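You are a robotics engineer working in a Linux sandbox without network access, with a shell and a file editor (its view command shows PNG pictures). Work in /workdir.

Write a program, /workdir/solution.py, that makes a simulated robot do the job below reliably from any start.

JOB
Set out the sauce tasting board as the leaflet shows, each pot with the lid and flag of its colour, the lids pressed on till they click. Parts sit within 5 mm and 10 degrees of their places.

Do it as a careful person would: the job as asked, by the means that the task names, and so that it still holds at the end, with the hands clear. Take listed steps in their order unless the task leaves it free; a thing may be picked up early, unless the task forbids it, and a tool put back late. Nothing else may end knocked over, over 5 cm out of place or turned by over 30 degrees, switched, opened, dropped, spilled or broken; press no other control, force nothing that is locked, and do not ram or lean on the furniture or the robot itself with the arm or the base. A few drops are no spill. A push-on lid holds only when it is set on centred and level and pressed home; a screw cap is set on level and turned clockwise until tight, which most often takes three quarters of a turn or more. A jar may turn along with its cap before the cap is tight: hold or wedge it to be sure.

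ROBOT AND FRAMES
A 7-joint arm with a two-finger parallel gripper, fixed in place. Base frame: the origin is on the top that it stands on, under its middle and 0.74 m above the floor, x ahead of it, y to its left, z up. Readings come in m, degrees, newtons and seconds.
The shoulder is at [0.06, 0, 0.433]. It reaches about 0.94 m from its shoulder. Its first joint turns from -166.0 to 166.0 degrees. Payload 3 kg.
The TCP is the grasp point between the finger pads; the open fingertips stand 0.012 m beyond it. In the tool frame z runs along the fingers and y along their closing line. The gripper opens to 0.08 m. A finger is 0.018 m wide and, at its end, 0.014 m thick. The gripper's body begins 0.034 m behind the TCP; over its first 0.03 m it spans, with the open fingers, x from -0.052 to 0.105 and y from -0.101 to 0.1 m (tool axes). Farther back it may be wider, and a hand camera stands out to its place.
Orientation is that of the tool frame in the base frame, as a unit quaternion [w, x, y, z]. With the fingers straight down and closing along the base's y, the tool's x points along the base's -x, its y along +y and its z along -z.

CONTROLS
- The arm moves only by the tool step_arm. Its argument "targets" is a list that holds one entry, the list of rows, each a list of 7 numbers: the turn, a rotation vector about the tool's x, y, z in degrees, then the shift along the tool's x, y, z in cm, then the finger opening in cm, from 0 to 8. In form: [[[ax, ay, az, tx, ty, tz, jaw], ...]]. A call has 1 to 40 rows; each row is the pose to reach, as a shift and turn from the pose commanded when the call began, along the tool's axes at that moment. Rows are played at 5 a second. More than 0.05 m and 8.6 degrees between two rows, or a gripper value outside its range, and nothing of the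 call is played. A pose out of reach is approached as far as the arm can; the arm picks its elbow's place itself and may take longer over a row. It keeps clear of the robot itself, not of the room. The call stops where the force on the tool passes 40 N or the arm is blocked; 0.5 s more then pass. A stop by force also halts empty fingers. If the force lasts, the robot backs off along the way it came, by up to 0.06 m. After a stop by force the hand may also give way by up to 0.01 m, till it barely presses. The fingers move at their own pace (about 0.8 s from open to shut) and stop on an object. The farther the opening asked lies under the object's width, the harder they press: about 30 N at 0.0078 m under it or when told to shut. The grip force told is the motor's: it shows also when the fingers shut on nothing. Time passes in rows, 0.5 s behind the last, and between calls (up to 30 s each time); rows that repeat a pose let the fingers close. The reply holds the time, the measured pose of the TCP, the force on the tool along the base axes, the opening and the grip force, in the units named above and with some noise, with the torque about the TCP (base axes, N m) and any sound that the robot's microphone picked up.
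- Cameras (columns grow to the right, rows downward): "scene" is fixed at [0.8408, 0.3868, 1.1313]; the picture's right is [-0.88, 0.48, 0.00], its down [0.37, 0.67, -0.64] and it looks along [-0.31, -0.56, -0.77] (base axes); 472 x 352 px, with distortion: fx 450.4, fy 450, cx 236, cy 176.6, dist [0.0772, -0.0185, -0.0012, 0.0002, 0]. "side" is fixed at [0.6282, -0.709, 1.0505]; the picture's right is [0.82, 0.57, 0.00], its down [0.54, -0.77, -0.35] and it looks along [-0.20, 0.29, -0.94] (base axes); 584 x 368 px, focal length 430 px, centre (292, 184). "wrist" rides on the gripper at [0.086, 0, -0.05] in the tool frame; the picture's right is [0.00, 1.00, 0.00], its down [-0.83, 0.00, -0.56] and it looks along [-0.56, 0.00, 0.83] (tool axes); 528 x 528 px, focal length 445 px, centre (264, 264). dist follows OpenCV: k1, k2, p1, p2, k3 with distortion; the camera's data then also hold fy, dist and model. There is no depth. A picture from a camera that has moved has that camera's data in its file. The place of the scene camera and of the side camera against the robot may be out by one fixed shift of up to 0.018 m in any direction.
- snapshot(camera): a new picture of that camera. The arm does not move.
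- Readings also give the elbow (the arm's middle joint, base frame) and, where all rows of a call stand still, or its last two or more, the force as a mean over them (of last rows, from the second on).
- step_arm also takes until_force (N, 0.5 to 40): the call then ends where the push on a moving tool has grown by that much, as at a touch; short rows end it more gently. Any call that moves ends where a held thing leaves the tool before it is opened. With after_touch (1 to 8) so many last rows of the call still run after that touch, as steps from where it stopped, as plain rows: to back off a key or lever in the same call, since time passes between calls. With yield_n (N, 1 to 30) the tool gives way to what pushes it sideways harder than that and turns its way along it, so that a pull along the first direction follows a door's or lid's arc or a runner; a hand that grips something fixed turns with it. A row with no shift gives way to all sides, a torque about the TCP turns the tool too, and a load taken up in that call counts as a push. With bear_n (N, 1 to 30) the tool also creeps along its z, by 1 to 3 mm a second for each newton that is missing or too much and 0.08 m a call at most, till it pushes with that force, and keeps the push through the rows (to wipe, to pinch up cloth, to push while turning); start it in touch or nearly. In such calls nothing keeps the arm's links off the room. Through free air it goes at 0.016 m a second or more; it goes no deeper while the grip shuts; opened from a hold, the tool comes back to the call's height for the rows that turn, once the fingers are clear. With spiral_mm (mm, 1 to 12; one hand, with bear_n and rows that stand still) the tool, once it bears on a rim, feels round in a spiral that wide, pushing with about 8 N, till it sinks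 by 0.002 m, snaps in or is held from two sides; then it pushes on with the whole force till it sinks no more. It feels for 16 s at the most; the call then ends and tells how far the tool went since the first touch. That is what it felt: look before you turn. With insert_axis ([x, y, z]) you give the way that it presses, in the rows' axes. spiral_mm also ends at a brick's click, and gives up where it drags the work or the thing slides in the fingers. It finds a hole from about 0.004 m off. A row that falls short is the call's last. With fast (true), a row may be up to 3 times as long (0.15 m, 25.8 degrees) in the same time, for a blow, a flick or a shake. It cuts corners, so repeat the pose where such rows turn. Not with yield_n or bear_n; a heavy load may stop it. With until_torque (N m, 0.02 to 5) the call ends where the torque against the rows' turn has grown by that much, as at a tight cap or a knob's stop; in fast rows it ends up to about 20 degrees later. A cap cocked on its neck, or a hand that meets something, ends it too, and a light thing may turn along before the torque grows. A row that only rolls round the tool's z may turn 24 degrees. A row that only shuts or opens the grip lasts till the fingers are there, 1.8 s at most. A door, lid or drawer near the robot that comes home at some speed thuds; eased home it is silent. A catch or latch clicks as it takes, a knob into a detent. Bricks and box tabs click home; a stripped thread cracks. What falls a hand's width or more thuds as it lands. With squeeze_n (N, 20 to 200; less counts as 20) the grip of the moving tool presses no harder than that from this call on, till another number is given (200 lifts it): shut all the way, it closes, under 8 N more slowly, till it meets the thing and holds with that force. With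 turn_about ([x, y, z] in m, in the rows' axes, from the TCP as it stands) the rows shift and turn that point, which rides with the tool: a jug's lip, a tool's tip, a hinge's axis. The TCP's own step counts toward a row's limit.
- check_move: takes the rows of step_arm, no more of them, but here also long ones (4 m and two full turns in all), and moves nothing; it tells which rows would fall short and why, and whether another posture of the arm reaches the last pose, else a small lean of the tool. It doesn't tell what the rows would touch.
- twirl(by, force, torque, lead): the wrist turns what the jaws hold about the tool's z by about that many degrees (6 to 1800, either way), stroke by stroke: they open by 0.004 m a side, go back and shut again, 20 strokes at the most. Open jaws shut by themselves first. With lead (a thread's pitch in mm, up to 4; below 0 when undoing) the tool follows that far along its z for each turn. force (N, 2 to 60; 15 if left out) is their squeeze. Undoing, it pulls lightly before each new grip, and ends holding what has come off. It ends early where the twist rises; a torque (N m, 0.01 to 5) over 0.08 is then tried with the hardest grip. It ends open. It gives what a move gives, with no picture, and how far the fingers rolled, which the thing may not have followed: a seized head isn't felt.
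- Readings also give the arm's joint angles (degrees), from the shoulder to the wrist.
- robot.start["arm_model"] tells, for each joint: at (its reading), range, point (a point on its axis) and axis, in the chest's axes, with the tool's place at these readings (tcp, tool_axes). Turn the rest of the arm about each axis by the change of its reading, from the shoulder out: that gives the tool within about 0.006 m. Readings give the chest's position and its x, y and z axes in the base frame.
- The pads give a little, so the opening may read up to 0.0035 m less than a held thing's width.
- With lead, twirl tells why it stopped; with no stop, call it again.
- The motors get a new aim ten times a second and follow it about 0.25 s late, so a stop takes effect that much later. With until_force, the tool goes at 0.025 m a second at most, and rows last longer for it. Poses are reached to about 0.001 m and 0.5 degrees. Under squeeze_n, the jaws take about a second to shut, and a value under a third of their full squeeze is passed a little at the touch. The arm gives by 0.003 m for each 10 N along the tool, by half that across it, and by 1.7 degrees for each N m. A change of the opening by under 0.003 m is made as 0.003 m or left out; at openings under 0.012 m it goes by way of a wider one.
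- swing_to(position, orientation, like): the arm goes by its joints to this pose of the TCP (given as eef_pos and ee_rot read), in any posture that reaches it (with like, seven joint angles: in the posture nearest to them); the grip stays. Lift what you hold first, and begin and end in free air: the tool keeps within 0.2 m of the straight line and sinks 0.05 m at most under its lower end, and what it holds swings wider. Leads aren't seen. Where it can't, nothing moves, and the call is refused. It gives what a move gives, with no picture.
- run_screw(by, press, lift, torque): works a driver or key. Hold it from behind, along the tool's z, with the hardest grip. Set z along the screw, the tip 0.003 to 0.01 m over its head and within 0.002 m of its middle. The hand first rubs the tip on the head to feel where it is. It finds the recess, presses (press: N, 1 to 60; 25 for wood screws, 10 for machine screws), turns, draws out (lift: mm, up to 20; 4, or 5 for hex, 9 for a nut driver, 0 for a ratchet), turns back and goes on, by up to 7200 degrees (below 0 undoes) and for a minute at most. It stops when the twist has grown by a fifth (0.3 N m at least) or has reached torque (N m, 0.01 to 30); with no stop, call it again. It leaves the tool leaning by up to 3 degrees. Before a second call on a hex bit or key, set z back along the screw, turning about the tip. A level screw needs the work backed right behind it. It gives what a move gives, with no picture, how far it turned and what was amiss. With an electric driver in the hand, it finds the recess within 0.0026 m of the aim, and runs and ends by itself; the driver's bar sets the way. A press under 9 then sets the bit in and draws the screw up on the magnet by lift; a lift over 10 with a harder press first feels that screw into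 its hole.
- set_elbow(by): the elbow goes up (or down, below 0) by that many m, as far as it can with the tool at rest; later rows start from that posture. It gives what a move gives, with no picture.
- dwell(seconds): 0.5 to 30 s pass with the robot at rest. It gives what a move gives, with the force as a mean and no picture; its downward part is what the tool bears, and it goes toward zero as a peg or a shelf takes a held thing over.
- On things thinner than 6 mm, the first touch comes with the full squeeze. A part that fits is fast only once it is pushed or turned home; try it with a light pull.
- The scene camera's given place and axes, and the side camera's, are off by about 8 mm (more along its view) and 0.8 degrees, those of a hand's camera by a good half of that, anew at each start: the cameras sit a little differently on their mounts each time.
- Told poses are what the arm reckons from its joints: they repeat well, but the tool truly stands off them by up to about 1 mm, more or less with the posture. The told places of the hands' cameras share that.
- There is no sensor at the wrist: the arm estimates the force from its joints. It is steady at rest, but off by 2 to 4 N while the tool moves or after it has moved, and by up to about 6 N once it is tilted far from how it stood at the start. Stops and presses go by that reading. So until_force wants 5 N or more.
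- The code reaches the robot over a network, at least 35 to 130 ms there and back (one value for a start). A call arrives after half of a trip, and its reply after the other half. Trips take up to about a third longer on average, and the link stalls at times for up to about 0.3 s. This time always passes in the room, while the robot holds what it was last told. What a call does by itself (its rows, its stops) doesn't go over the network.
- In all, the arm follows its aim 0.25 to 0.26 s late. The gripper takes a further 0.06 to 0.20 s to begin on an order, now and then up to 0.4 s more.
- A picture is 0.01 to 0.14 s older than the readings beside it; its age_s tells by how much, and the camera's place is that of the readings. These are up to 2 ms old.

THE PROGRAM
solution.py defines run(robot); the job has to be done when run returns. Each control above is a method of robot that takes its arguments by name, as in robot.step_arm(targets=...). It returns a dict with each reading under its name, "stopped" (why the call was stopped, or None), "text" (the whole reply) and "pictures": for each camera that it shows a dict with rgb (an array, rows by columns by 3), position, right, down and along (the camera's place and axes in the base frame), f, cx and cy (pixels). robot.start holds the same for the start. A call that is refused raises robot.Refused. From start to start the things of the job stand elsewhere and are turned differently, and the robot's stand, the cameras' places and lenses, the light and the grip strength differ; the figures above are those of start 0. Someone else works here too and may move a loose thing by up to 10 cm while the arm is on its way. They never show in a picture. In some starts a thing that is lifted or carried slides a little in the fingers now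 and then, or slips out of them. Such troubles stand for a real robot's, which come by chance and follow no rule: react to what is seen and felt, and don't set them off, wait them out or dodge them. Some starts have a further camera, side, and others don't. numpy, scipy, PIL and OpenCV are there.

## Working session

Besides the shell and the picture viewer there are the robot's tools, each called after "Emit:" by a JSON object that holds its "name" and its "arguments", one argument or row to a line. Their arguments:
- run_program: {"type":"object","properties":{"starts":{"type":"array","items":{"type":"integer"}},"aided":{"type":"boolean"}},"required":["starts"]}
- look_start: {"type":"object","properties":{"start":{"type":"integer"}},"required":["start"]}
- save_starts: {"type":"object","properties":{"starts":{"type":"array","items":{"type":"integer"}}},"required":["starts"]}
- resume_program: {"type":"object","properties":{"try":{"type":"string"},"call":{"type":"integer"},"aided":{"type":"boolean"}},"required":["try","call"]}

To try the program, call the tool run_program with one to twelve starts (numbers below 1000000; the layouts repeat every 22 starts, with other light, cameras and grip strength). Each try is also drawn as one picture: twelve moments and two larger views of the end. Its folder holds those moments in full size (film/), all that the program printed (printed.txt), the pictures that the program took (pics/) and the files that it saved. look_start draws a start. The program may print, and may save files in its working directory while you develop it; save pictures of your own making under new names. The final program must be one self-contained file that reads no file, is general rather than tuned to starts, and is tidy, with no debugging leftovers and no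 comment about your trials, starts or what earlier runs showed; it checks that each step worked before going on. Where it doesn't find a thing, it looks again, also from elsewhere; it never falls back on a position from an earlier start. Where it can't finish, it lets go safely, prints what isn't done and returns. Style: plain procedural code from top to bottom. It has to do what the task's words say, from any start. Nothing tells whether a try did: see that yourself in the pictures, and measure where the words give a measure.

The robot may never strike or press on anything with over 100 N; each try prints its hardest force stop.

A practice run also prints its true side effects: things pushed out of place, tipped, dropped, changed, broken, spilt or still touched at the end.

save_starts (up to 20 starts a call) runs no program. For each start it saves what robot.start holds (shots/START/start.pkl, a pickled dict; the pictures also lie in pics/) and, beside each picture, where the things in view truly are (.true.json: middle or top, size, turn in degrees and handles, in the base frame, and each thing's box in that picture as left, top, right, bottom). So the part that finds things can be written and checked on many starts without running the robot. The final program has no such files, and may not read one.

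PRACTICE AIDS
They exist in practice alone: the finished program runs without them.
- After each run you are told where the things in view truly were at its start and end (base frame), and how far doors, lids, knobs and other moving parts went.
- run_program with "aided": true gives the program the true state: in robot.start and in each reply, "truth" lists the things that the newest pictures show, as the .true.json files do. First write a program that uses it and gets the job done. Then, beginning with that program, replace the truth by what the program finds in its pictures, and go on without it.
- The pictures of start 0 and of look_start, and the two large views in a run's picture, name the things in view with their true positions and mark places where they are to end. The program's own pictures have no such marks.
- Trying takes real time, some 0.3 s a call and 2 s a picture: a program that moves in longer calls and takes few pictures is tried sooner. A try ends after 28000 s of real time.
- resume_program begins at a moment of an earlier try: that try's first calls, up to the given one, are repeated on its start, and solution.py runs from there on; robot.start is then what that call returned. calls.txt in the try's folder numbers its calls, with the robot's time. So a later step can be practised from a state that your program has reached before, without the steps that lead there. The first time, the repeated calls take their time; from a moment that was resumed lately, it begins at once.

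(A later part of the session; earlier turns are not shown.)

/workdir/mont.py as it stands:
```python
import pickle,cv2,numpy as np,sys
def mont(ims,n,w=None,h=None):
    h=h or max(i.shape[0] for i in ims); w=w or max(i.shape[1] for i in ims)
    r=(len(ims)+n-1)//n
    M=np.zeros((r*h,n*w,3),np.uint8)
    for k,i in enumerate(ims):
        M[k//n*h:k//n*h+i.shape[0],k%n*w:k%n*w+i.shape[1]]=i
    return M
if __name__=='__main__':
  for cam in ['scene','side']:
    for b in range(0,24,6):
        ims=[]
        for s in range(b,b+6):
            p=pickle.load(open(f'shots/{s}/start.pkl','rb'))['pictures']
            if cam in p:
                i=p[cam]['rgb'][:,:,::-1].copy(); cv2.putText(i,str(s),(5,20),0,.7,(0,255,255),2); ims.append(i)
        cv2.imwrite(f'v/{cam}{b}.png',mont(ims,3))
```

View /workdir/v/s1.png

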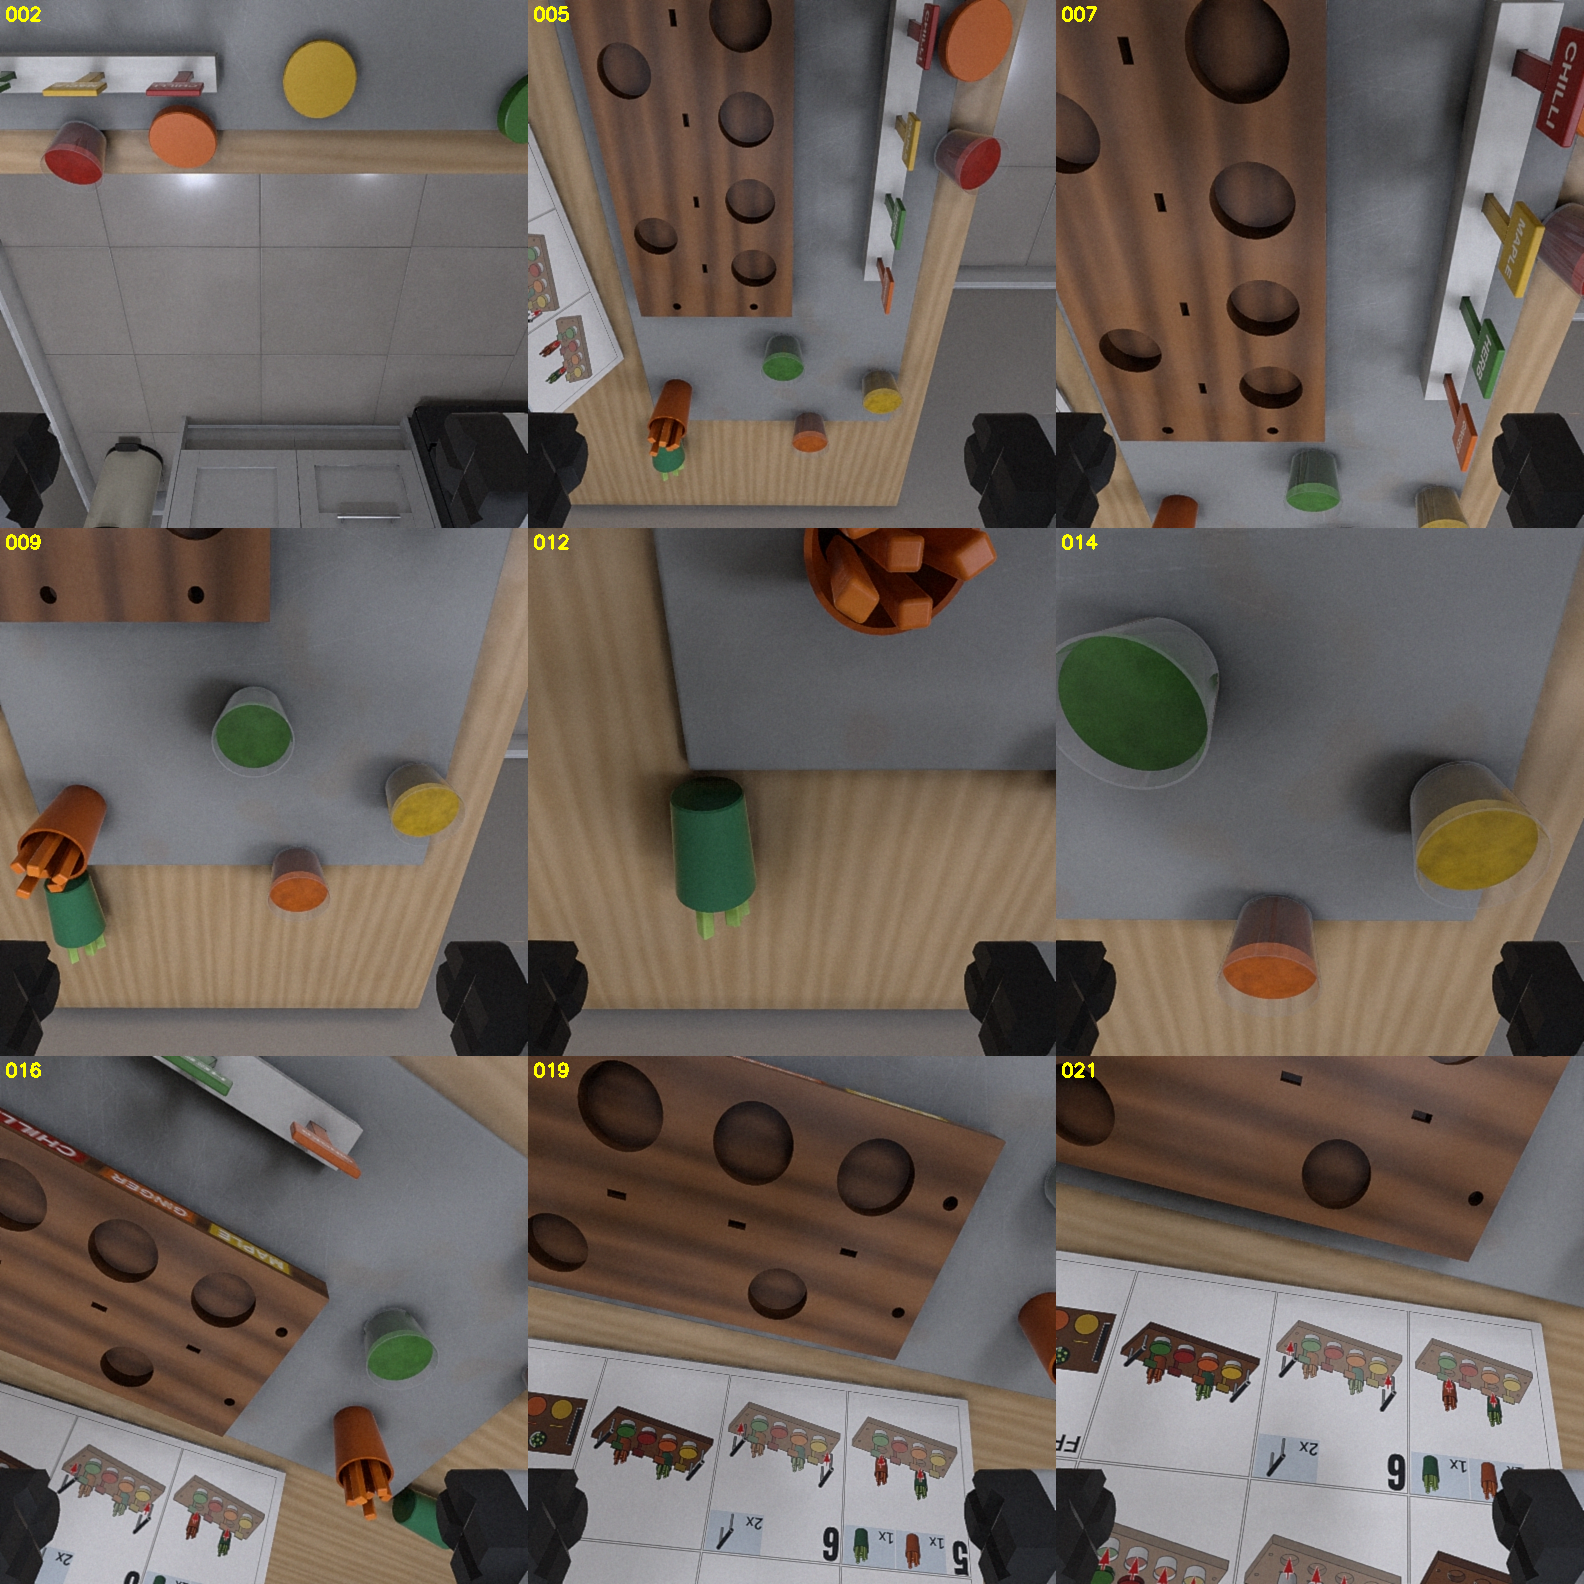

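View /workdir/v/s.png

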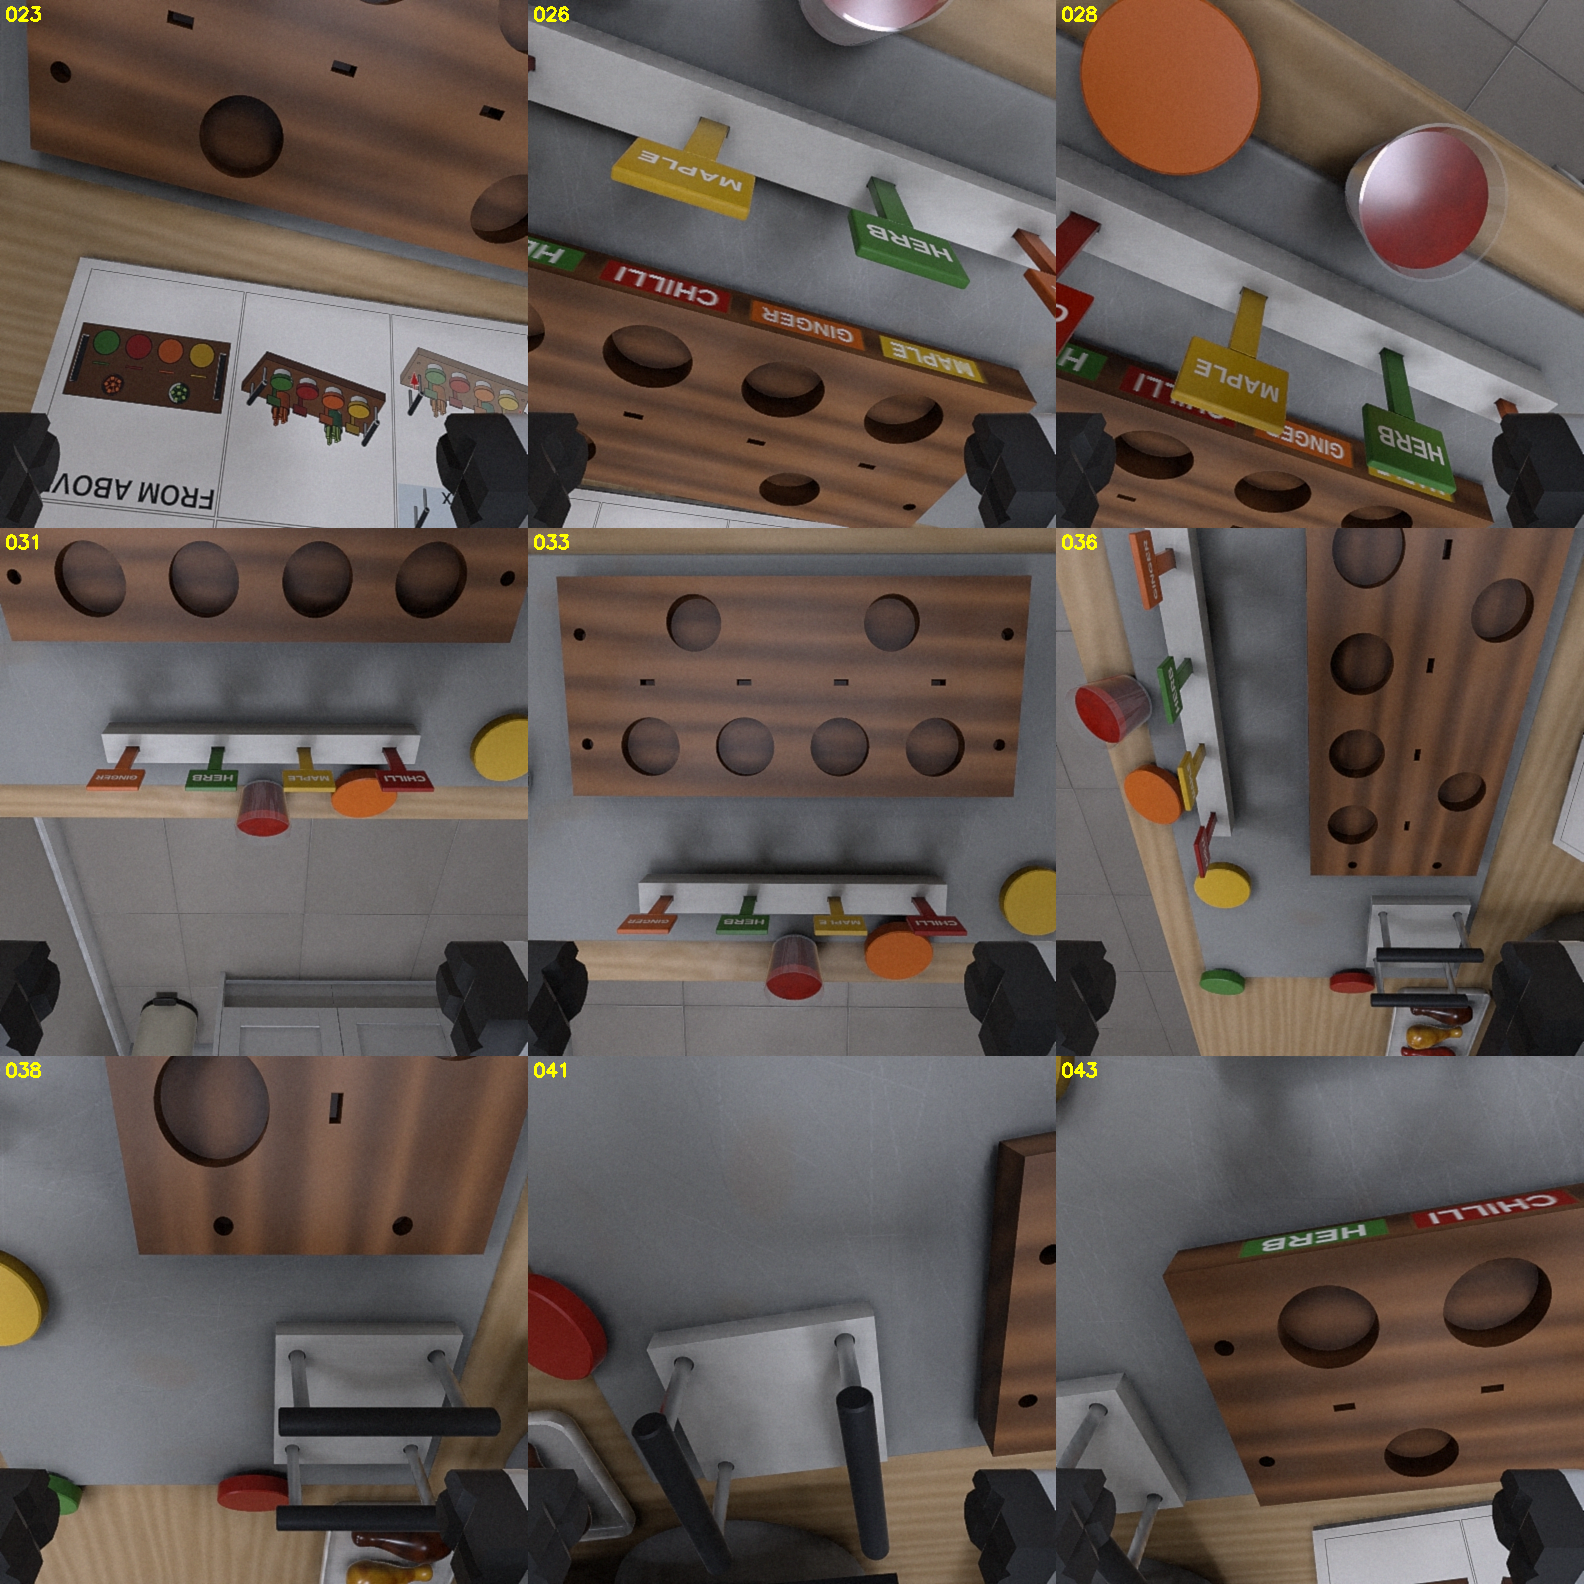

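```bash
cd /workdir; cat > dv.py <<'E'
import numpy as np, cv2, pickle, glob
from mont import mont
from scipy.spatial.transform import Rotation as Rot
np.set_printoptions(suppress=True,linewidth=160,precision=4)
def cam(p): return np.array(p['position']),np.array([p['right'],p['down'],p['along']]).T
def proj(p,X):
    c,R=cam(p); Y=(X-c)@R
    return np.stack([p['cx']+p['f']*Y[...,0]/Y[...,2],p['cy']+p['f']*Y[...,1]/Y[...,2]],-1)
def rect(p,x0,x1,y0,y1,z,res):
    Y,X=np.meshgrid(np.arange(y0,y1,res),np.arange(x0,x1,res))
    uv=proj(p,np.stack([X,Y,X*0+z],-1)).astype(np.float32)
    return cv2.remap(p['rgb'],uv[...,0],uv[...,1],cv2.INTER_CUBIC)
def save(n,i): cv2.imwrite('v/'+n+'.png',np.ascontiguousarray(i[...,::-1]) if i.ndim==3 else i)
E
python3 -c "
from dv import *
L=pickle.load(open('runs/004_start0/log.pkl','rb'))
P=[r['pictures']['wrist'] for r in L[:-2]]
print([p['age_s'] for p in P])
save('a',mont([rect(P[k],0.18,0.48,-0.55,0.0,0.03,0.0005) for k in (12,13)],1))
"
```

```text
[0.068, 0.083, 0.063, 0.077, 0.091, 0.094, 0.076, 0.078, 0.091, 0.094, 0.074, 0.087, 0.095, 0.075, 0.08, 0.071, 0.077, 0.08, 0.091]
```

View /workdir/v/a.png

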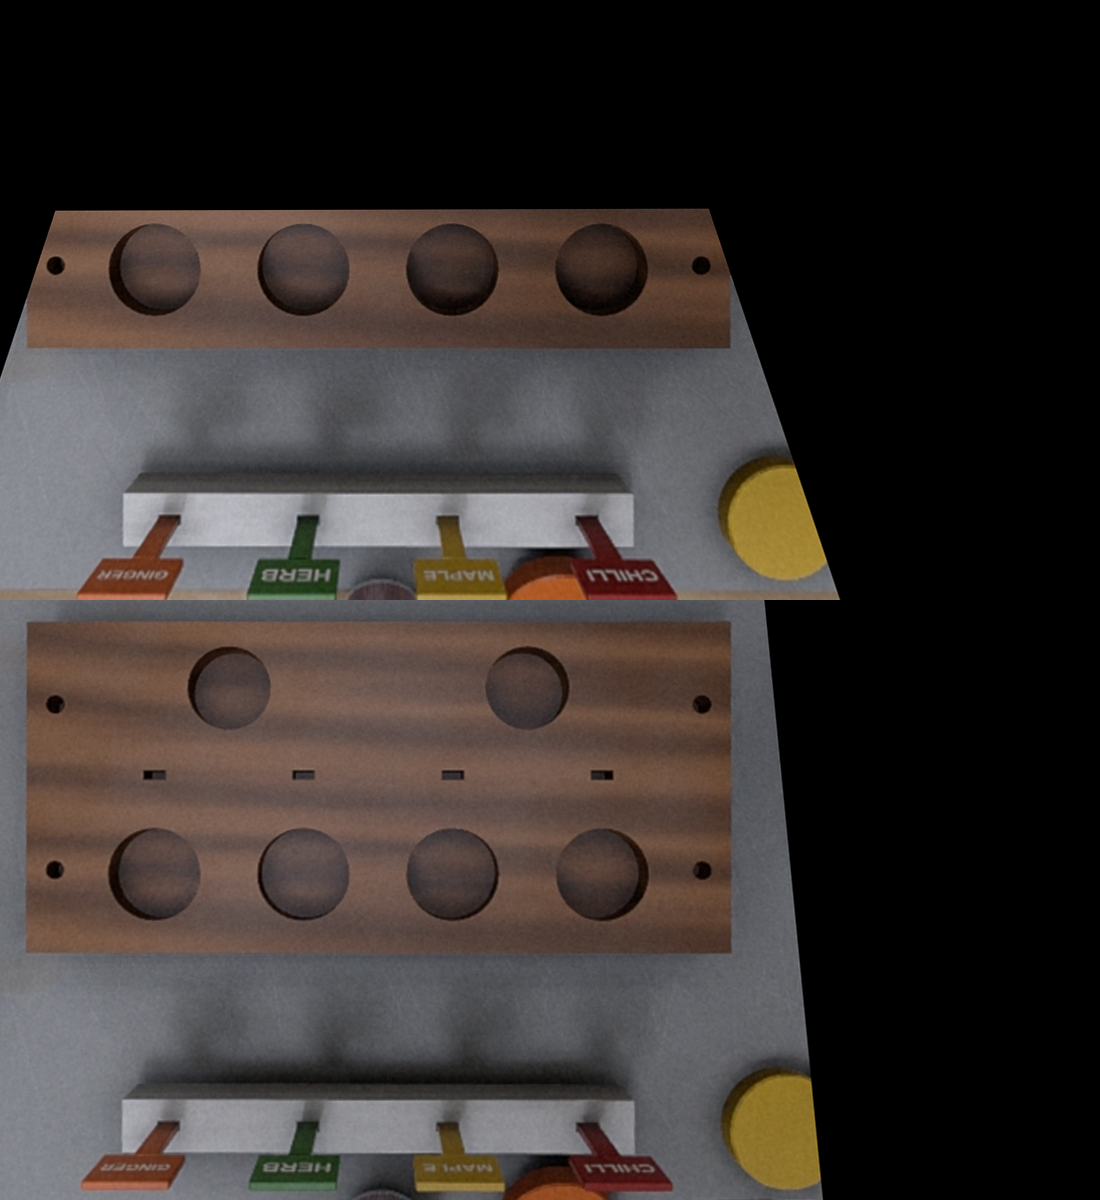

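View /workdir/runs/004_start0/film.png

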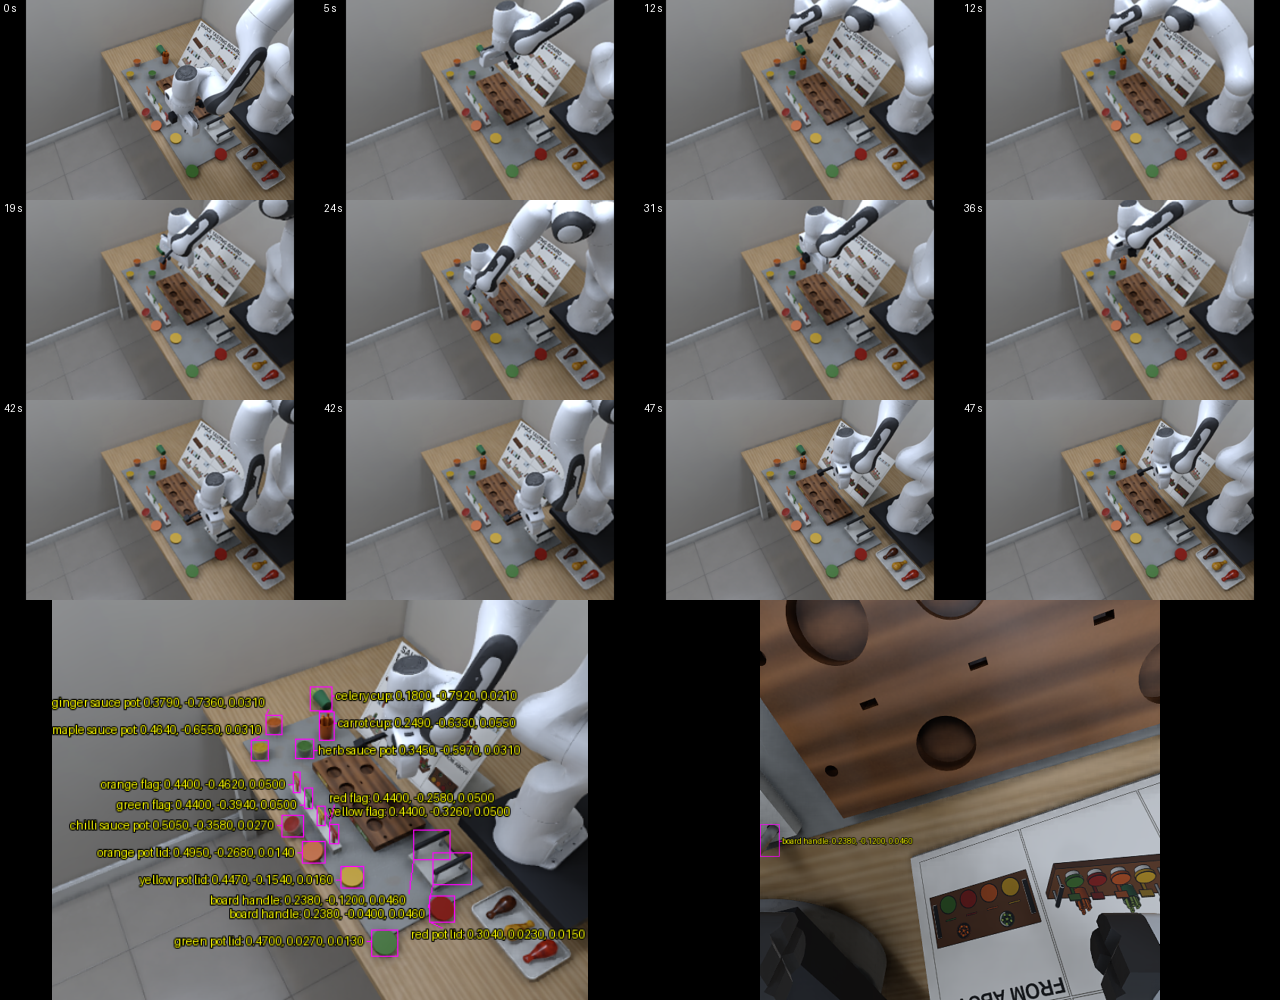

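```bash
cd /workdir; cat > ba.py <<'E'
from dv import *
from scipy.optimize import least_squares
from scipy.ndimage import map_coordinates, gaussian_filter1d
import sys
L=pickle.load(open('runs/004_start0/log.pkl','rb'))
P=[r['pictures']['wrist'] for r in L[:-2]]
names='x y yaw z hx hy px pp pr cx cy cr sx sw sl ax ad ay ar'.split()
g0=np.array([0.272,-0.36,0,0.04,0.08,0.17,0.042,0.072,0.022,-0.048,0.072,0.02,-0.006,0.0023,0.0053,0.0,0.04,0.156,0.0043])
def circ(c,r,n):
    a=np.arange(n)*2*np.pi/n; N=np.c_[np.cos(a),np.sin(a)]; return np.c_[c+r*N,N]
def box(c,hx,hy,nx,ny):
    o=[]
    for s in(1,-1):
        for t in (np.linspace(-.85,.85,ny) if ny>4 else np.linspace(-.5,.5,ny)): o.append([c[0]+s*hx,c[1]+t*hy,s,0])
        for t in (np.linspace(-.85,.85,nx) if nx>1 else [0]): o.append([c[0]+t*hx,c[1]+s*hy,0,s])
    return np.array(o)
def model(g):
    x,y,yaw,z,hx,hy,px,pp,pr,cx,cy,cr,sx,sw,sl,ax,ad,ay,ar=g
    o=[box((0,0),hx,hy,16,30)]
    for k in range(4): o+=[circ(np.array([px,(k-1.5)*pp]),pr,32),box((sx,(k-1.5)*pp),sw,sl,1,3)]
    for s in (1,-1):
        o.append(circ(np.array([cx,s*cy]),cr,32))
        for t in (1,-1): o.append(circ(np.array([ax+t*ad,s*ay]),ar,10))
    o=np.vstack(o); R=np.array([[np.cos(yaw),np.sin(yaw)],[-np.sin(yaw),np.cos(yaw)]])
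    X=np.c_[o[:,:2]@R+[x,y],np.full(len(o),z)]; N=o[:,2:]@R
    return X,np.c_[-N[:,1],N[:,0],0*N[:,0]]
def pr(p,X,m,d=np.zeros(3)):
    c,R=cam(p); Y=((X-c-d)@R-m[:3])@Rot.from_rotvec(m[3:6]).as_matrix()
    f=p['f']*(1+m[6])
    return np.stack([p['cx']-.5+f*Y[:,0]/Y[:,2],p['cy']-.5+f*Y[:,1]/Y[:,2]],-1),Y[:,2]
g=g0.copy(); m=np.zeros(7)
for rng in (10,8,5,3,2,2):
    X,T=model(g); obs=[]
    for p in P:
        uv,z=pr(p,X,m); t=pr(p,X+1e-4*T,m)[0]-uv; n=np.c_[t[:,1],-t[:,0]]; n/=np.linalg.norm(n,axis=1)[:,None]
        ok=(z>.03)&(uv.min(1)>12)&(uv.max(1)<515)&~((uv[:,1]>400)&(abs(uv[:,0]-264)>160))
        s=np.arange(-rng-3,rng+3.01,.25); Q=uv[:,None]+n[:,None]*s[None,:,None]
        I=np.stack([map_coordinates(p['rgb'][...,c].astype(float),[Q[...,1],Q[...,0]],order=1) for c in range(3)],-1)
        G=np.linalg.norm(gaussian_filter1d(I,3,axis=1,order=1),axis=2)[:,12:-12]*4
        k=G.argmax(1); ok&=(G.max(1)>5)&(k>0)&(k<G.shape[1]-1)
        obs.append((ok,(uv+n*s[12:-12][k][:,None])[ok],n[ok]))
    def res(v,sep=False):
        X,_=model(v[:len(g)]); mm=v[len(g):]
        r=[((pr(p,X[ok],mm)[0]-q)*n).sum(1) for p,(ok,q,n) in zip(P,obs)]
        return r if sep else np.r_[np.concatenate(r),mm[6]*float(sys.argv[1])]
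    o=least_squares(res,np.r_[g,m],loss='cauchy',f_scale=rng/5,x_scale=1e-3); g,m=o.x[:len(g)],o.x[len(g):]
    print(rng,np.median(abs(o.fun)),m[:3]*1000,np.degrees(m[3:6]),m[6])
print({n:round(float(v)*1000,2) for n,v in zip(names,g)})
X,_=model(g)
for p,(ok,q,n) in zip(P,obs):
    if ok.sum()>60:
        o=least_squares(lambda d:((pr(p,X[ok],m,d)[0]-q)*n).sum(1),np.zeros(3),loss='cauchy',f_scale=.4); print(ok.sum(),(o.x*1000).round(2),np.median(abs(o.fun)).round(2))
E
python3 ba.py 1e5;python3 ba.py 0 | sed -n 6,7p;  python3 -c "
from dv import *
for s in range(8):
    r=pickle.load(open(f'shots/{s}/start.pkl','rb')); c,R=cam(r['pictures']['wrist']); A=np.array(r['arm_model']['tool_axes']).T
    print((A.T@(c-r['eef_pos'])*1000).round(1),(A.T@R).T.ravel())
"
```

```text
10 1.1441414964548648 [ 2.9663 -2.7426  7.4668] [-0.4565 -0.1084 -0.2105] 1.0134772953695524e-07
8 0.25007550170217285 [3.8918 1.1716 8.9935] [ 0.0843 -0.2315 -0.161 ] -1.829806567720455e-07
5 0.20958358564673266 [4.0089 1.2109 9.0544] [ 0.0941 -0.2529 -0.1512] -2.541223484338192e-07
3 0.24489703597567242 [4.0453 1.2035 9.0382] [ 0.0914 -0.2581 -0.1533] -1.939202183416238e-07
2 0.24570774969068981 [4.0643 1.1951 9.0287] [ 0.0892 -0.2604 -0.1543] -1.4847048653193052e-07
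2 0.2491077481487804 [4.0667 1.1894 9.0278] [ 0.0882 -0.2606 -0.1544] -1.5097433048944302e-07
{'x': 276.76, 'y': -358.49, 'yaw': 0.8, 'z': 34.09, 'hx': 79.94, 'hy': 169.9, 'px': 41.9, 'pp': 71.98, 'pr': 22.23, 'cx': -47.94, 'cy': 71.95, 'cr': 20.01, 'sx': -8.3, 'sw': 0.0, 'sl': 5.42, 'ax': -0.1, 'ad': 39.98, 'ay': 155.92, 'ar': 4.37}
295 [-0.26 -0.27 -0.07] 0.15
265 [ 0.08 -0.2  -0.15] 0.12
197 [-0.24  0.12  0.16] 0.11
238 [0.07 0.21 0.04] 0.11
109 [ 0.14 -0.19  0.19] 0.12
118 [-0.13 -0.1  -0.01] 0.17
197 [ 0.39  0.31 -0.06] 0.14
79 [-0.08 -0.03 -0.06] 0.03
171 [-0.11  0.06  0.1 ] 0.12
356 [ 0.02 -0.02  0.19] 0.12
298 [-0.09 -0.03  0.27] 0.13
76 [0.38 0.26 0.02] 0.16
173 [-0.05  0.03 -0.1 ] 0.11
130 [ 0.15 -0.3   0.17] 0.12
2 0.24869411918553913 [3.9981 1.2609 9.6608] [ 0.0965 -0.249  -0.1553] -0.0026412490216736156
{'x': 276.72, 'y': -358.49, 'yaw': 0.88, 'z': 34.11, 'hx': 79.95, 'hy': 169.95, 'px': 41.91, 'pp': 71.99, 'pr': 22.23, 'cx': -47.95, 'cy': 71.97, 'cr': 20.01, 'sx': -8.3, 'sw': 0.0, 'sl': 5.41, 'ax': -0.09, 'ad': 39.98, 'ay': 155.97, 'ar': 4.37}
[ 85.2   1.1 -49.5] [ 0.0001  1.     -0.0006 -0.8264 -0.0002 -0.5631 -0.5631  0.0006  0.8264]
[ 87.6  -1.1 -49.4] [-0.0005  1.      0.0001 -0.8272 -0.0005 -0.5619 -0.5619 -0.0003  0.8272]
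[ 86.8   1.  -49.8] [-0.0024  1.     -0.0008 -0.8264 -0.0025 -0.5631 -0.5631 -0.0007  0.8264]
[ 86.7  -1.7 -49. ] [-0.0012  1.     -0.0009 -0.8262 -0.0015 -0.5633 -0.5633 -0.      0.8262]
[ 84.8   1.4 -49.3] [ 0.      1.     -0.0003 -0.827  -0.0002 -0.5622 -0.5622  0.0003  0.827 ]
[ 85.5   1.1 -47.1] [-0.0009  1.      0.0015 -0.828   0.0001 -0.5606 -0.5606 -0.0018  0.828 ]
[ 85.3   1.4 -49.3] [-0.0005  1.      0.0001 -0.8272 -0.0004 -0.5618 -0.5618 -0.0004  0.8272]
[ 87.5  -0.9 -49.2] [ 0.0006  1.     -0.001  -0.8265 -0.0001 -0.5628 -0.5628  0.0012  0.8265]
```

```bash
cd /workdir; cat > exlib.py <<'E'
import numpy as np, pickle, time
from scipy.spatial.transform import Rotation as Rot
S={}
LOG=[]
def pose(r):
    w,x,y,z=r['ee_rot']
    return np.array(r['eef_pos'],float),Rot.from_quat([x,y,z,w]).as_matrix()
def down(psi,lean=0):
    R=Rot.from_euler('z',psi,degrees=True).as_matrix()@np.diag([-1.,1,-1])
    return R@Rot.from_euler('y',lean,degrees=True).as_matrix()
def move(robot,p,R,jaw=8,step=0.04,hold=2,verbose=False,**kw):
    p0,R0=pose(S['r'])
    d=R0.T@(np.array(p)-p0); rv=Rot.from_matrix(R0.T@R).as_rotvec(degrees=True)
    n=int(max(1,np.ceil(np.linalg.norm(d)/step),np.ceil(np.linalg.norm(rv)/8)))
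    rows=[[*map(float,rv*k/n),*map(float,d*100*k/n),jaw] for k in range(1,n+1)]
    rows+=[rows[-1]]*hold
    r=robot.step_arm(targets=[rows],**kw); S['r']=r
    p1,R1=pose(r)
    print('move',np.round(p,4),'err',np.round((p1-p)*1000,1),np.round(Rot.from_matrix(R1.T@R).as_rotvec(degrees=True),2),r['stopped'],r['contact_force'],r['width'],r['finger_force'])
    if verbose: print('\n'.join('   '+l for l in r['text'].split('\n') if l.split(':')[0] not in ('eef_pos','ee_rot','contact_force','elbow','chest position','chest axes','width','finger_force',"joints allow a turn about the tool's z of",'joint angles')))
    return r
def swing(robot,p,R,**kw):
    x,y,z,w=Rot.from_matrix(R).as_quat()
    try:
        S['r']=r=robot.swing_to(position=[float(a) for a in p],orientation=[float(a) for a in(w,x,y,z)],**kw); print('swing',p,r['eef_pos'],r['joint angles'],r['stopped'],r['t'])
    except robot.Refused as e: print('refused',p,e)
def snap(robot,cam='wrist'):
    r=robot.snapshot(camera=cam); r['last']={k:v for k,v in S['r'].items() if k!='pictures'}; LOG.append(r); return r
E
cat exlib.py - > solution.py <<'E'
def run(robot):
    S['r']=robot.start
    move(robot,[0.35,-0.4,0.4],down(0)); snap(robot)
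    for k in range(3):
        r=robot.dwell(seconds=0.5); print(r['eef_pos'],r['ee_rot']); S['r']=r; snap(robot)
    move(robot,[0.35,-0.4,0.4],down(-90)); snap(robot)
    for p,psi,lean in [([0.3,-0.38,0.3],-175,-25),([0.2,-0.46,0.24],-180,-25),([0.2,-0.3,0.24],-175,-25),([0.25,-0.3,0.4],-120,0),([0.2,-0.6,0.4],-30,0),([0.1,-0.62,0.3],90,-10),([0.3,-0.3,0.4],90,10),([0.4,-0.1,0.3],130,0),([0.45,0,0.3],170,0),([0.4,-0.1,0.4],60,0),([0.4,-0.4,0.5],0,0)]:
        move(robot,p,down(psi,lean)); snap(robot)
    c=robot.start['pictures']['side']; p=c['position']+0.42*c['along']; print(p)
    for R in (down(-45,-90),down(-45,-90)@Rot.from_euler('z',90,degrees=True).as_matrix(),down(-45,-90)@Rot.from_euler('z',175,degrees=True).as_matrix()):
        swing(robot,p+R[:,2]*0.08,R); snap(robot,'side'); snap(robot,'scene')
    move(robot,p+R[:,2]*0.08,R,jaw=0,hold=6); snap(robot,'side'); snap(robot)
    print(robot.check_move(targets=[[[0,0,0,0,0,20,8],[0,0,0,0,0,60,8]]]))
    print(robot.check_move(targets=[[[0,0,0,0,0,2,8]]]))
    pickle.dump(LOG,open('log.pkl','wb'))
E
```

```text
(no output)
```

Emit:
{"name": "run_program", "arguments": {
  "starts": [2],
  "aided": true
}}

```text
start 2: the program ran to its end; ended at 58 s after 46 calls; force stops 0; side effects: none; picture: runs/005_start2/film.png
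truly, at the start (base frame, m): maple sauce pot middle [0.45, -0.722, 0.031], turned -170.0 degrees; yellow flag middle [0.44, -0.326, 0.05], turned 90.0 degrees; ginger sauce pot middle [0.319, -0.687, 0.031], turned 35.0 degrees; orange flag middle [0.44, -0.462, 0.05], turned 90.0 degrees; chilli sauce pot middle [0.504, -0.574, 0.027], turned -112.0 degrees; red flag middle [0.44, -0.258, 0.05], turned 90.0 degrees; herb sauce pot middle [0.156, -0.638, 0.027], turned -173.0 degrees; green flag middle [0.44, -0.394, 0.05], turned 90.0 degrees; celery cup middle [0.24, -0.597, 0.055], turned 90.0 degrees; carrot cup middle [0.208, -0.722, 0.055], turned -131.0 degrees; board handle middle [0.238, -0.12, 0.046], turned 90.0 degrees; board handle middle [0.238, -0.04, 0.046], turned 90.0 degrees; yellow pot lid middle [0.355, -0.123, 0.016], turned 90.0 degrees; orange pot lid middle [0.471, -0.165, 0.016], turned 145.0 degrees; red pot lid middle [0.355, -0.033, 0.016], turned 90.0 degrees; green pot lid middle [0.445, -0.001, 0.016], turned 147.0 degrees
truly, at the end (base frame, m): maple sauce pot middle [0.45, -0.722, 0.031], turned -170.0 degrees; yellow flag middle [0.44, -0.326, 0.05], turned 90.0 degrees; ginger sauce pot middle [0.319, -0.687, 0.031], turned 35.0 degrees; orange flag middle [0.44, -0.462, 0.05], turned 90.0 degrees; chilli sauce pot middle [0.504, -0.574, 0.027], turned -112.0 degrees; red flag middle [0.44, -0.258, 0.05], turned 90.0 degrees; herb sauce pot middle [0.156, -0.638, 0.027], turned -173.0 degrees; green flag middle [0.44, -0.394, 0.05], turned 90.0 degrees; celery cup middle [0.24, -0.597, 0.055], turned 90.0 degrees; carrot cup middle [0.208, -0.722, 0.055], turned -131.0 degrees; board handle middle [0.238, -0.12, 0.046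], turned 90.0 degrees; board handle middle [0.238, -0.04, 0.046], turned 90.0 degrees; yellow pot lid middle [0.355, -0.123, 0.016], turned 90.0 degrees; orange pot lid middle [0.471, -0.165, 0.016], turned 145.0 degrees; red pot lid middle [0.355, -0.033, 0.016], turned 90.0 degrees; green pot lid middle [0.445, -0.001, 0.016], turned 147.0 degrees
, 0.058, 0.012], 'yaw': 147.0, 'tilt': 0, 'foot_top_z': [0.01, 0.022]}], 'pictures': {}}
{'stopped': None, 'text': 'every row is in reach', 'every row is in reach': '', 'truth': [{'name': 'maple sauce pot', 'centre': [0.45, -0.722, 0.031], 'size': [0.051, 0.051, 0.042], 'yaw': -170.0, 'tilt': 0, 'foot_top_z': [0.01, 0.052]}, {'name': 'yellow flag', 'centre': [0.44, -0.326, 0.05], 'size': [0.036, 0.004, 0.08], 'yaw': 90.0, 'tilt': 0, 'foot_top_z': [0.01, 0.09]}, {'name': 'ginger sauce pot', 'centre': [0.319, -0.687, 0.031], 'size': [0.051, 0.051, 0.042], 'yaw': 35.0, 'tilt': 0, 'foot_top_z': [0.01, 0.052]}, {'name': 'orange flag', 'centre': [0.44, -0.462, 0.05], 'size': [0.036, 0.004, 0.08], 'yaw': 90.0, 'tilt': 0, 'foot_top_z': [0.01, 0.09]}, {'name': 'chilli sauce pot', 'centre': [0.504, -0.574, 0.027], 'size': [0.051, 0.051, 0.042], 'yaw': -112.0, 'tilt': 24, 'foot_top_z': [-0.006, 0.06]}, {'name': 'red flag', 'centre': [0.44, -0.258, 0.05], 'size': [0.036, 0.004, 0.08], 'yaw': 90.0, 'tilt': 0, 'foot_top_z': [0.01, 0.09]}, {'name': 'herb sauce pot', 'centre': [0.156, -0.638, 0.027], 'size': [0.051, 0.051, 0.042], 'yaw': -173.0, 'tilt': 24, 'foot_top_z': [-0.004, 0.058]}, {'name': 'green flag', 'centre': [0.44, -0.394, 0.05], 'size': [0.036, 0.004, 0.08], 'yaw': 90.0, 'tilt': 0, 'foot_top_z': [0.01, 0.09]}, {'name': 'celery cup', 'centre': [0.24, -0.597, 0.055], 'size': [0.046, 0.046, 0.091], 'yaw': 90.0, 'tilt': 0, 'foot_top_z':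 [0.01, 0.101]}, {'name': 'carrot cup', 'centre': [0.208, -0.722, 0.055], 'size': [0.046, 0.046, 0.091], 'yaw': -131.0, 'tilt': 0, 'foot_top_z': [0.01, 0.101]}, {'name': 'board handle', 'centre': [0.238, -0.12, 0.046], 'size': [0.014, 0.104, 0.071], 'yaw': 90.0, 'tilt': 0, 'foot_top_z': [0.01, 0.081]}, {'name': 'board handle', 'centre': [0.238, -0.04, 0.046], 'size': [0.014, 0.104, 0.071], 'yaw': 90.0, 'tilt': 0, 'foot_top_z': [0.01, 0.081]}, {'name': 'yellow pot lid', 'centre': [0.355, -0.123, 0.016], 'size': [0.058, 0.058, 0.012], 'yaw': 90.0, 'tilt': 0, 'foot_top_z': [0.01, 0.022]}, {'name': 'orange pot lid', 'centre': [0.471, -0.165, 0.016], 'size': [0.058, 0.058, 0.012], 'yaw': 145.0, 'tilt': 0, 'foot_top_z': [0.01, 0.022]}, {'name': 'red pot lid', 'centre': [0.355, -0.033, 0.016], 'size': [0.058, 0.058, 0.012], 'yaw': 90.0, 'tilt': 0, 'foot_top_z': [0.01, 0.022]}, {'name': 'green pot lid', 'centre': [0.445, -0.001, 0.016], 'size': [0.058, 0.058, 0.012], 'yaw': 147.0, 'tilt': 0, 'foot_top_z': [0.01, 0.022]}], 'pictures': {}}
```

```bash
cd /workdir; cut -c1-330 runs/005_start2/printed.txt | tail -18; python3 -c "
from dv import *
from exlib import pose
L=pickle.load(open('runs/005_start2/log.pkl','rb'))
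W=[r for r in L if 'wrist' in r['pictures']]
for r in W:
    p,A=pose(r['last']); c,R=cam(r['pictures']['wrist'])
    print((A.T@(c-p)*1000).round(1),((c-p-A@[.086,0,-.05])*1000).round(1),Rot.from_matrix(A.T@R).as_euler('zxy',degrees=True).round(2))
save('a',mont([r['pictures']['wrist']['rgb'][::-1,::-1] for r in W[5:8]+W[10:11]+W[12:14]],3))
save('b',mont([cv2.resize(r['pictures']['side']['rgb'],None,fx=1.5,fy=1.5) for r in L if 'side' in r['pictures']],2))
"
```

```text
move [ 0.3  -0.38  0.3 ] err [ 0.1  0.2 -0.3] [-0.17 -0.02 -0.03] None [0.2, -0.2, -0.2] 0.08 0.1
move [ 0.2  -0.46  0.24] err [0.8 0.5 0.1] [0.16 0.07 0.2 ] None [-0.6, 0.2, -0.8] 0.08 0.0
move [ 0.2  -0.3   0.24] err [-0.1 -0.9 -0.2] [-0.26 -0.17  0.1 ] None [-1.1, -0.8, 0.0] 0.08 0.1
move [ 0.25 -0.3   0.4 ] err [0.6 1.1 0.2] [0.14 0.21 0.  ] None [-0.5, 0.6, -2.2] 0.08 0.1
move [ 0.2 -0.6  0.4] err [-1.4  0.2 -0.2] [ 0.    0.   -0.27] None [-1.3, 0.2, -1.0] 0.08 0.0
move [ 0.1  -0.62  0.3 ] err [ 0.3  0.  -0.1] [0.01 0.22 0.08] None [0.6, 0.2, 0.0] 0.08 0.0
move [ 0.3 -0.3  0.4] err [-0.3  0.3 -1.3] [ 0.01 -0.06 -0.08] None [-0.9, -1.1, -1.6] 0.08 0.2
move [ 0.4 -0.1  0.3] err [-0.6  0.   0. ] [-0.05 -0.1   0.1 ] None [0.0, -0.7, 0.2] 0.08 0.0
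move [0.45 0.   0.3 ] err [-0.2 -0.3  0.2] [0.25 0.21 0.13] None [-0.2, -0.4, -2.2] 0.08 0.1
move [ 0.4 -0.1  0.4] err [ 0.2 -0.3 -0.8] [0.13 0.47 0.16] None [0.3, 0.7, -0.3] 0.08 0.2
move [ 0.4 -0.4  0.5] err [-1.6  0.4  1.9] [-0.11  0.   -0.11] None [0.2, 0.2, -0.8] 0.08 0.0
[ 0.499094 -0.422272  0.65989 ]
swing [ 0.55566254 -0.47884054  0.65989   ] [0.5557, -0.4786, 0.6599] [-139.6, -19.4, 89.9, 102.4, 161.0, 14.6, -142.2] None 48.9
swing [ 0.55566254 -0.47884054  0.65989   ] [0.5555, -0.479, 0.6595] [-139.9, -18.3, 90.5, 102.1, 163.1, 14.2, -55.0] None 51.9
swing [ 0.55566254 -0.47884054  0.65989   ] [0.5557, -0.4787, 0.6596] [-139.9, -17.9, 90.7, 102.0, 163.3, 14.0, 29.2] None 54.8
move [ 0.5557 -0.4788  0.6599] err [ 0.2 -0.1  0.1] [-0.14 -0.13 -0.05] None [-0.3, -1.1, -1.8] 0.0 32.3
{'stopped': None, 'text': 'would fall short: row 1, 2 (row 1: joint 1 at its end (1 is at the shoulder); short by 0.104 m and 0.0 degrees; no clear posture reaches the last pose from here)', 'would fall short': 'row 1, 2 (row 1: joint 1 at its end (1 is at the shoulder); short by 0.104 m and 0.0 degrees; no clear posture reaches
{'stopped': None, 'text': 'every row is in reach', 'every row is in reach': '', 'truth': [{'name': 'maple sauce pot', 'centre': [0.45, -0.722, 0.031], 'size': [0.051, 0.051, 0.042], 'yaw': -170.0, 'tilt': 0, 'foot_top_z': [0.01, 0.052]}, {'name': 'yellow flag', 'centre': [0.44, -0.326, 0.05], 'size': [0.036, 0.004, 0.08], 'yaw':
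[ 86.8   1.3 -49.7] [-0.8  1.3 -0.3] [ 90.1    0.04 -34.26]
[ 86.7   1.4 -49.7] [-0.7  1.4 -0.3] [ 90.1    0.04 -34.27]
[ 86.7   1.4 -49.7] [-0.7  1.4 -0.3] [ 90.1    0.04 -34.27]
[ 86.7   1.4 -49.7] [-0.7  1.4 -0.3] [ 90.1    0.04 -34.27]
[ 87.5  -0.6 -49.6] [-0.6  1.5 -0.4] [ 90.1    0.09 -34.14]
[ 86.3  -1.5 -49.4] [-0.1  1.5 -0.7] [ 89.96   0.12 -34.15]
[ 86.1  -1.3 -49.3] [-0.2  1.3 -0.6] [ 90.11   0.16 -34.21]
[ 86.4  -1.3 -49.5] [ 0.   1.3 -0.6] [ 90.04   0.2  -34.24]
[ 86.9  -1.  -49.8] [-0.4  1.3 -0.2] [ 90.1    0.17 -34.1 ]
[ 87.2   0.9 -49.7] [-0.6  1.4 -0.3] [ 90.2    0.03 -34.28]
[ 85.2   0.3 -49.4] [-0.3  0.9 -0.4] [ 90.08   0.12 -34.3 ]
[ 84.9   0.2 -49.6] [-0.2  1.  -0.6] [ 90.15   0.08 -34.34]
[ 84.7  -0.6 -49.3] [-0.4  1.3 -0.7] [ 90.08   0.05 -34.22]
[ 85.5  -1.2 -49.6] [-0.2  1.3 -0.4] [ 90.11   0.17 -34.2 ]
[ 85.1   1.3 -49.7] [-0.7  1.4 -0.3] [ 90.16   0.14 -34.25]
[ 86.7   1.3 -49.6] [-0.7  1.3 -0.4] [ 90.12   0.02 -34.3 ]
[ 85.4  -0.8 -51.7] [-0.7  1.8 -0.7] [ 90.19  -0.12 -34.2 ]
```

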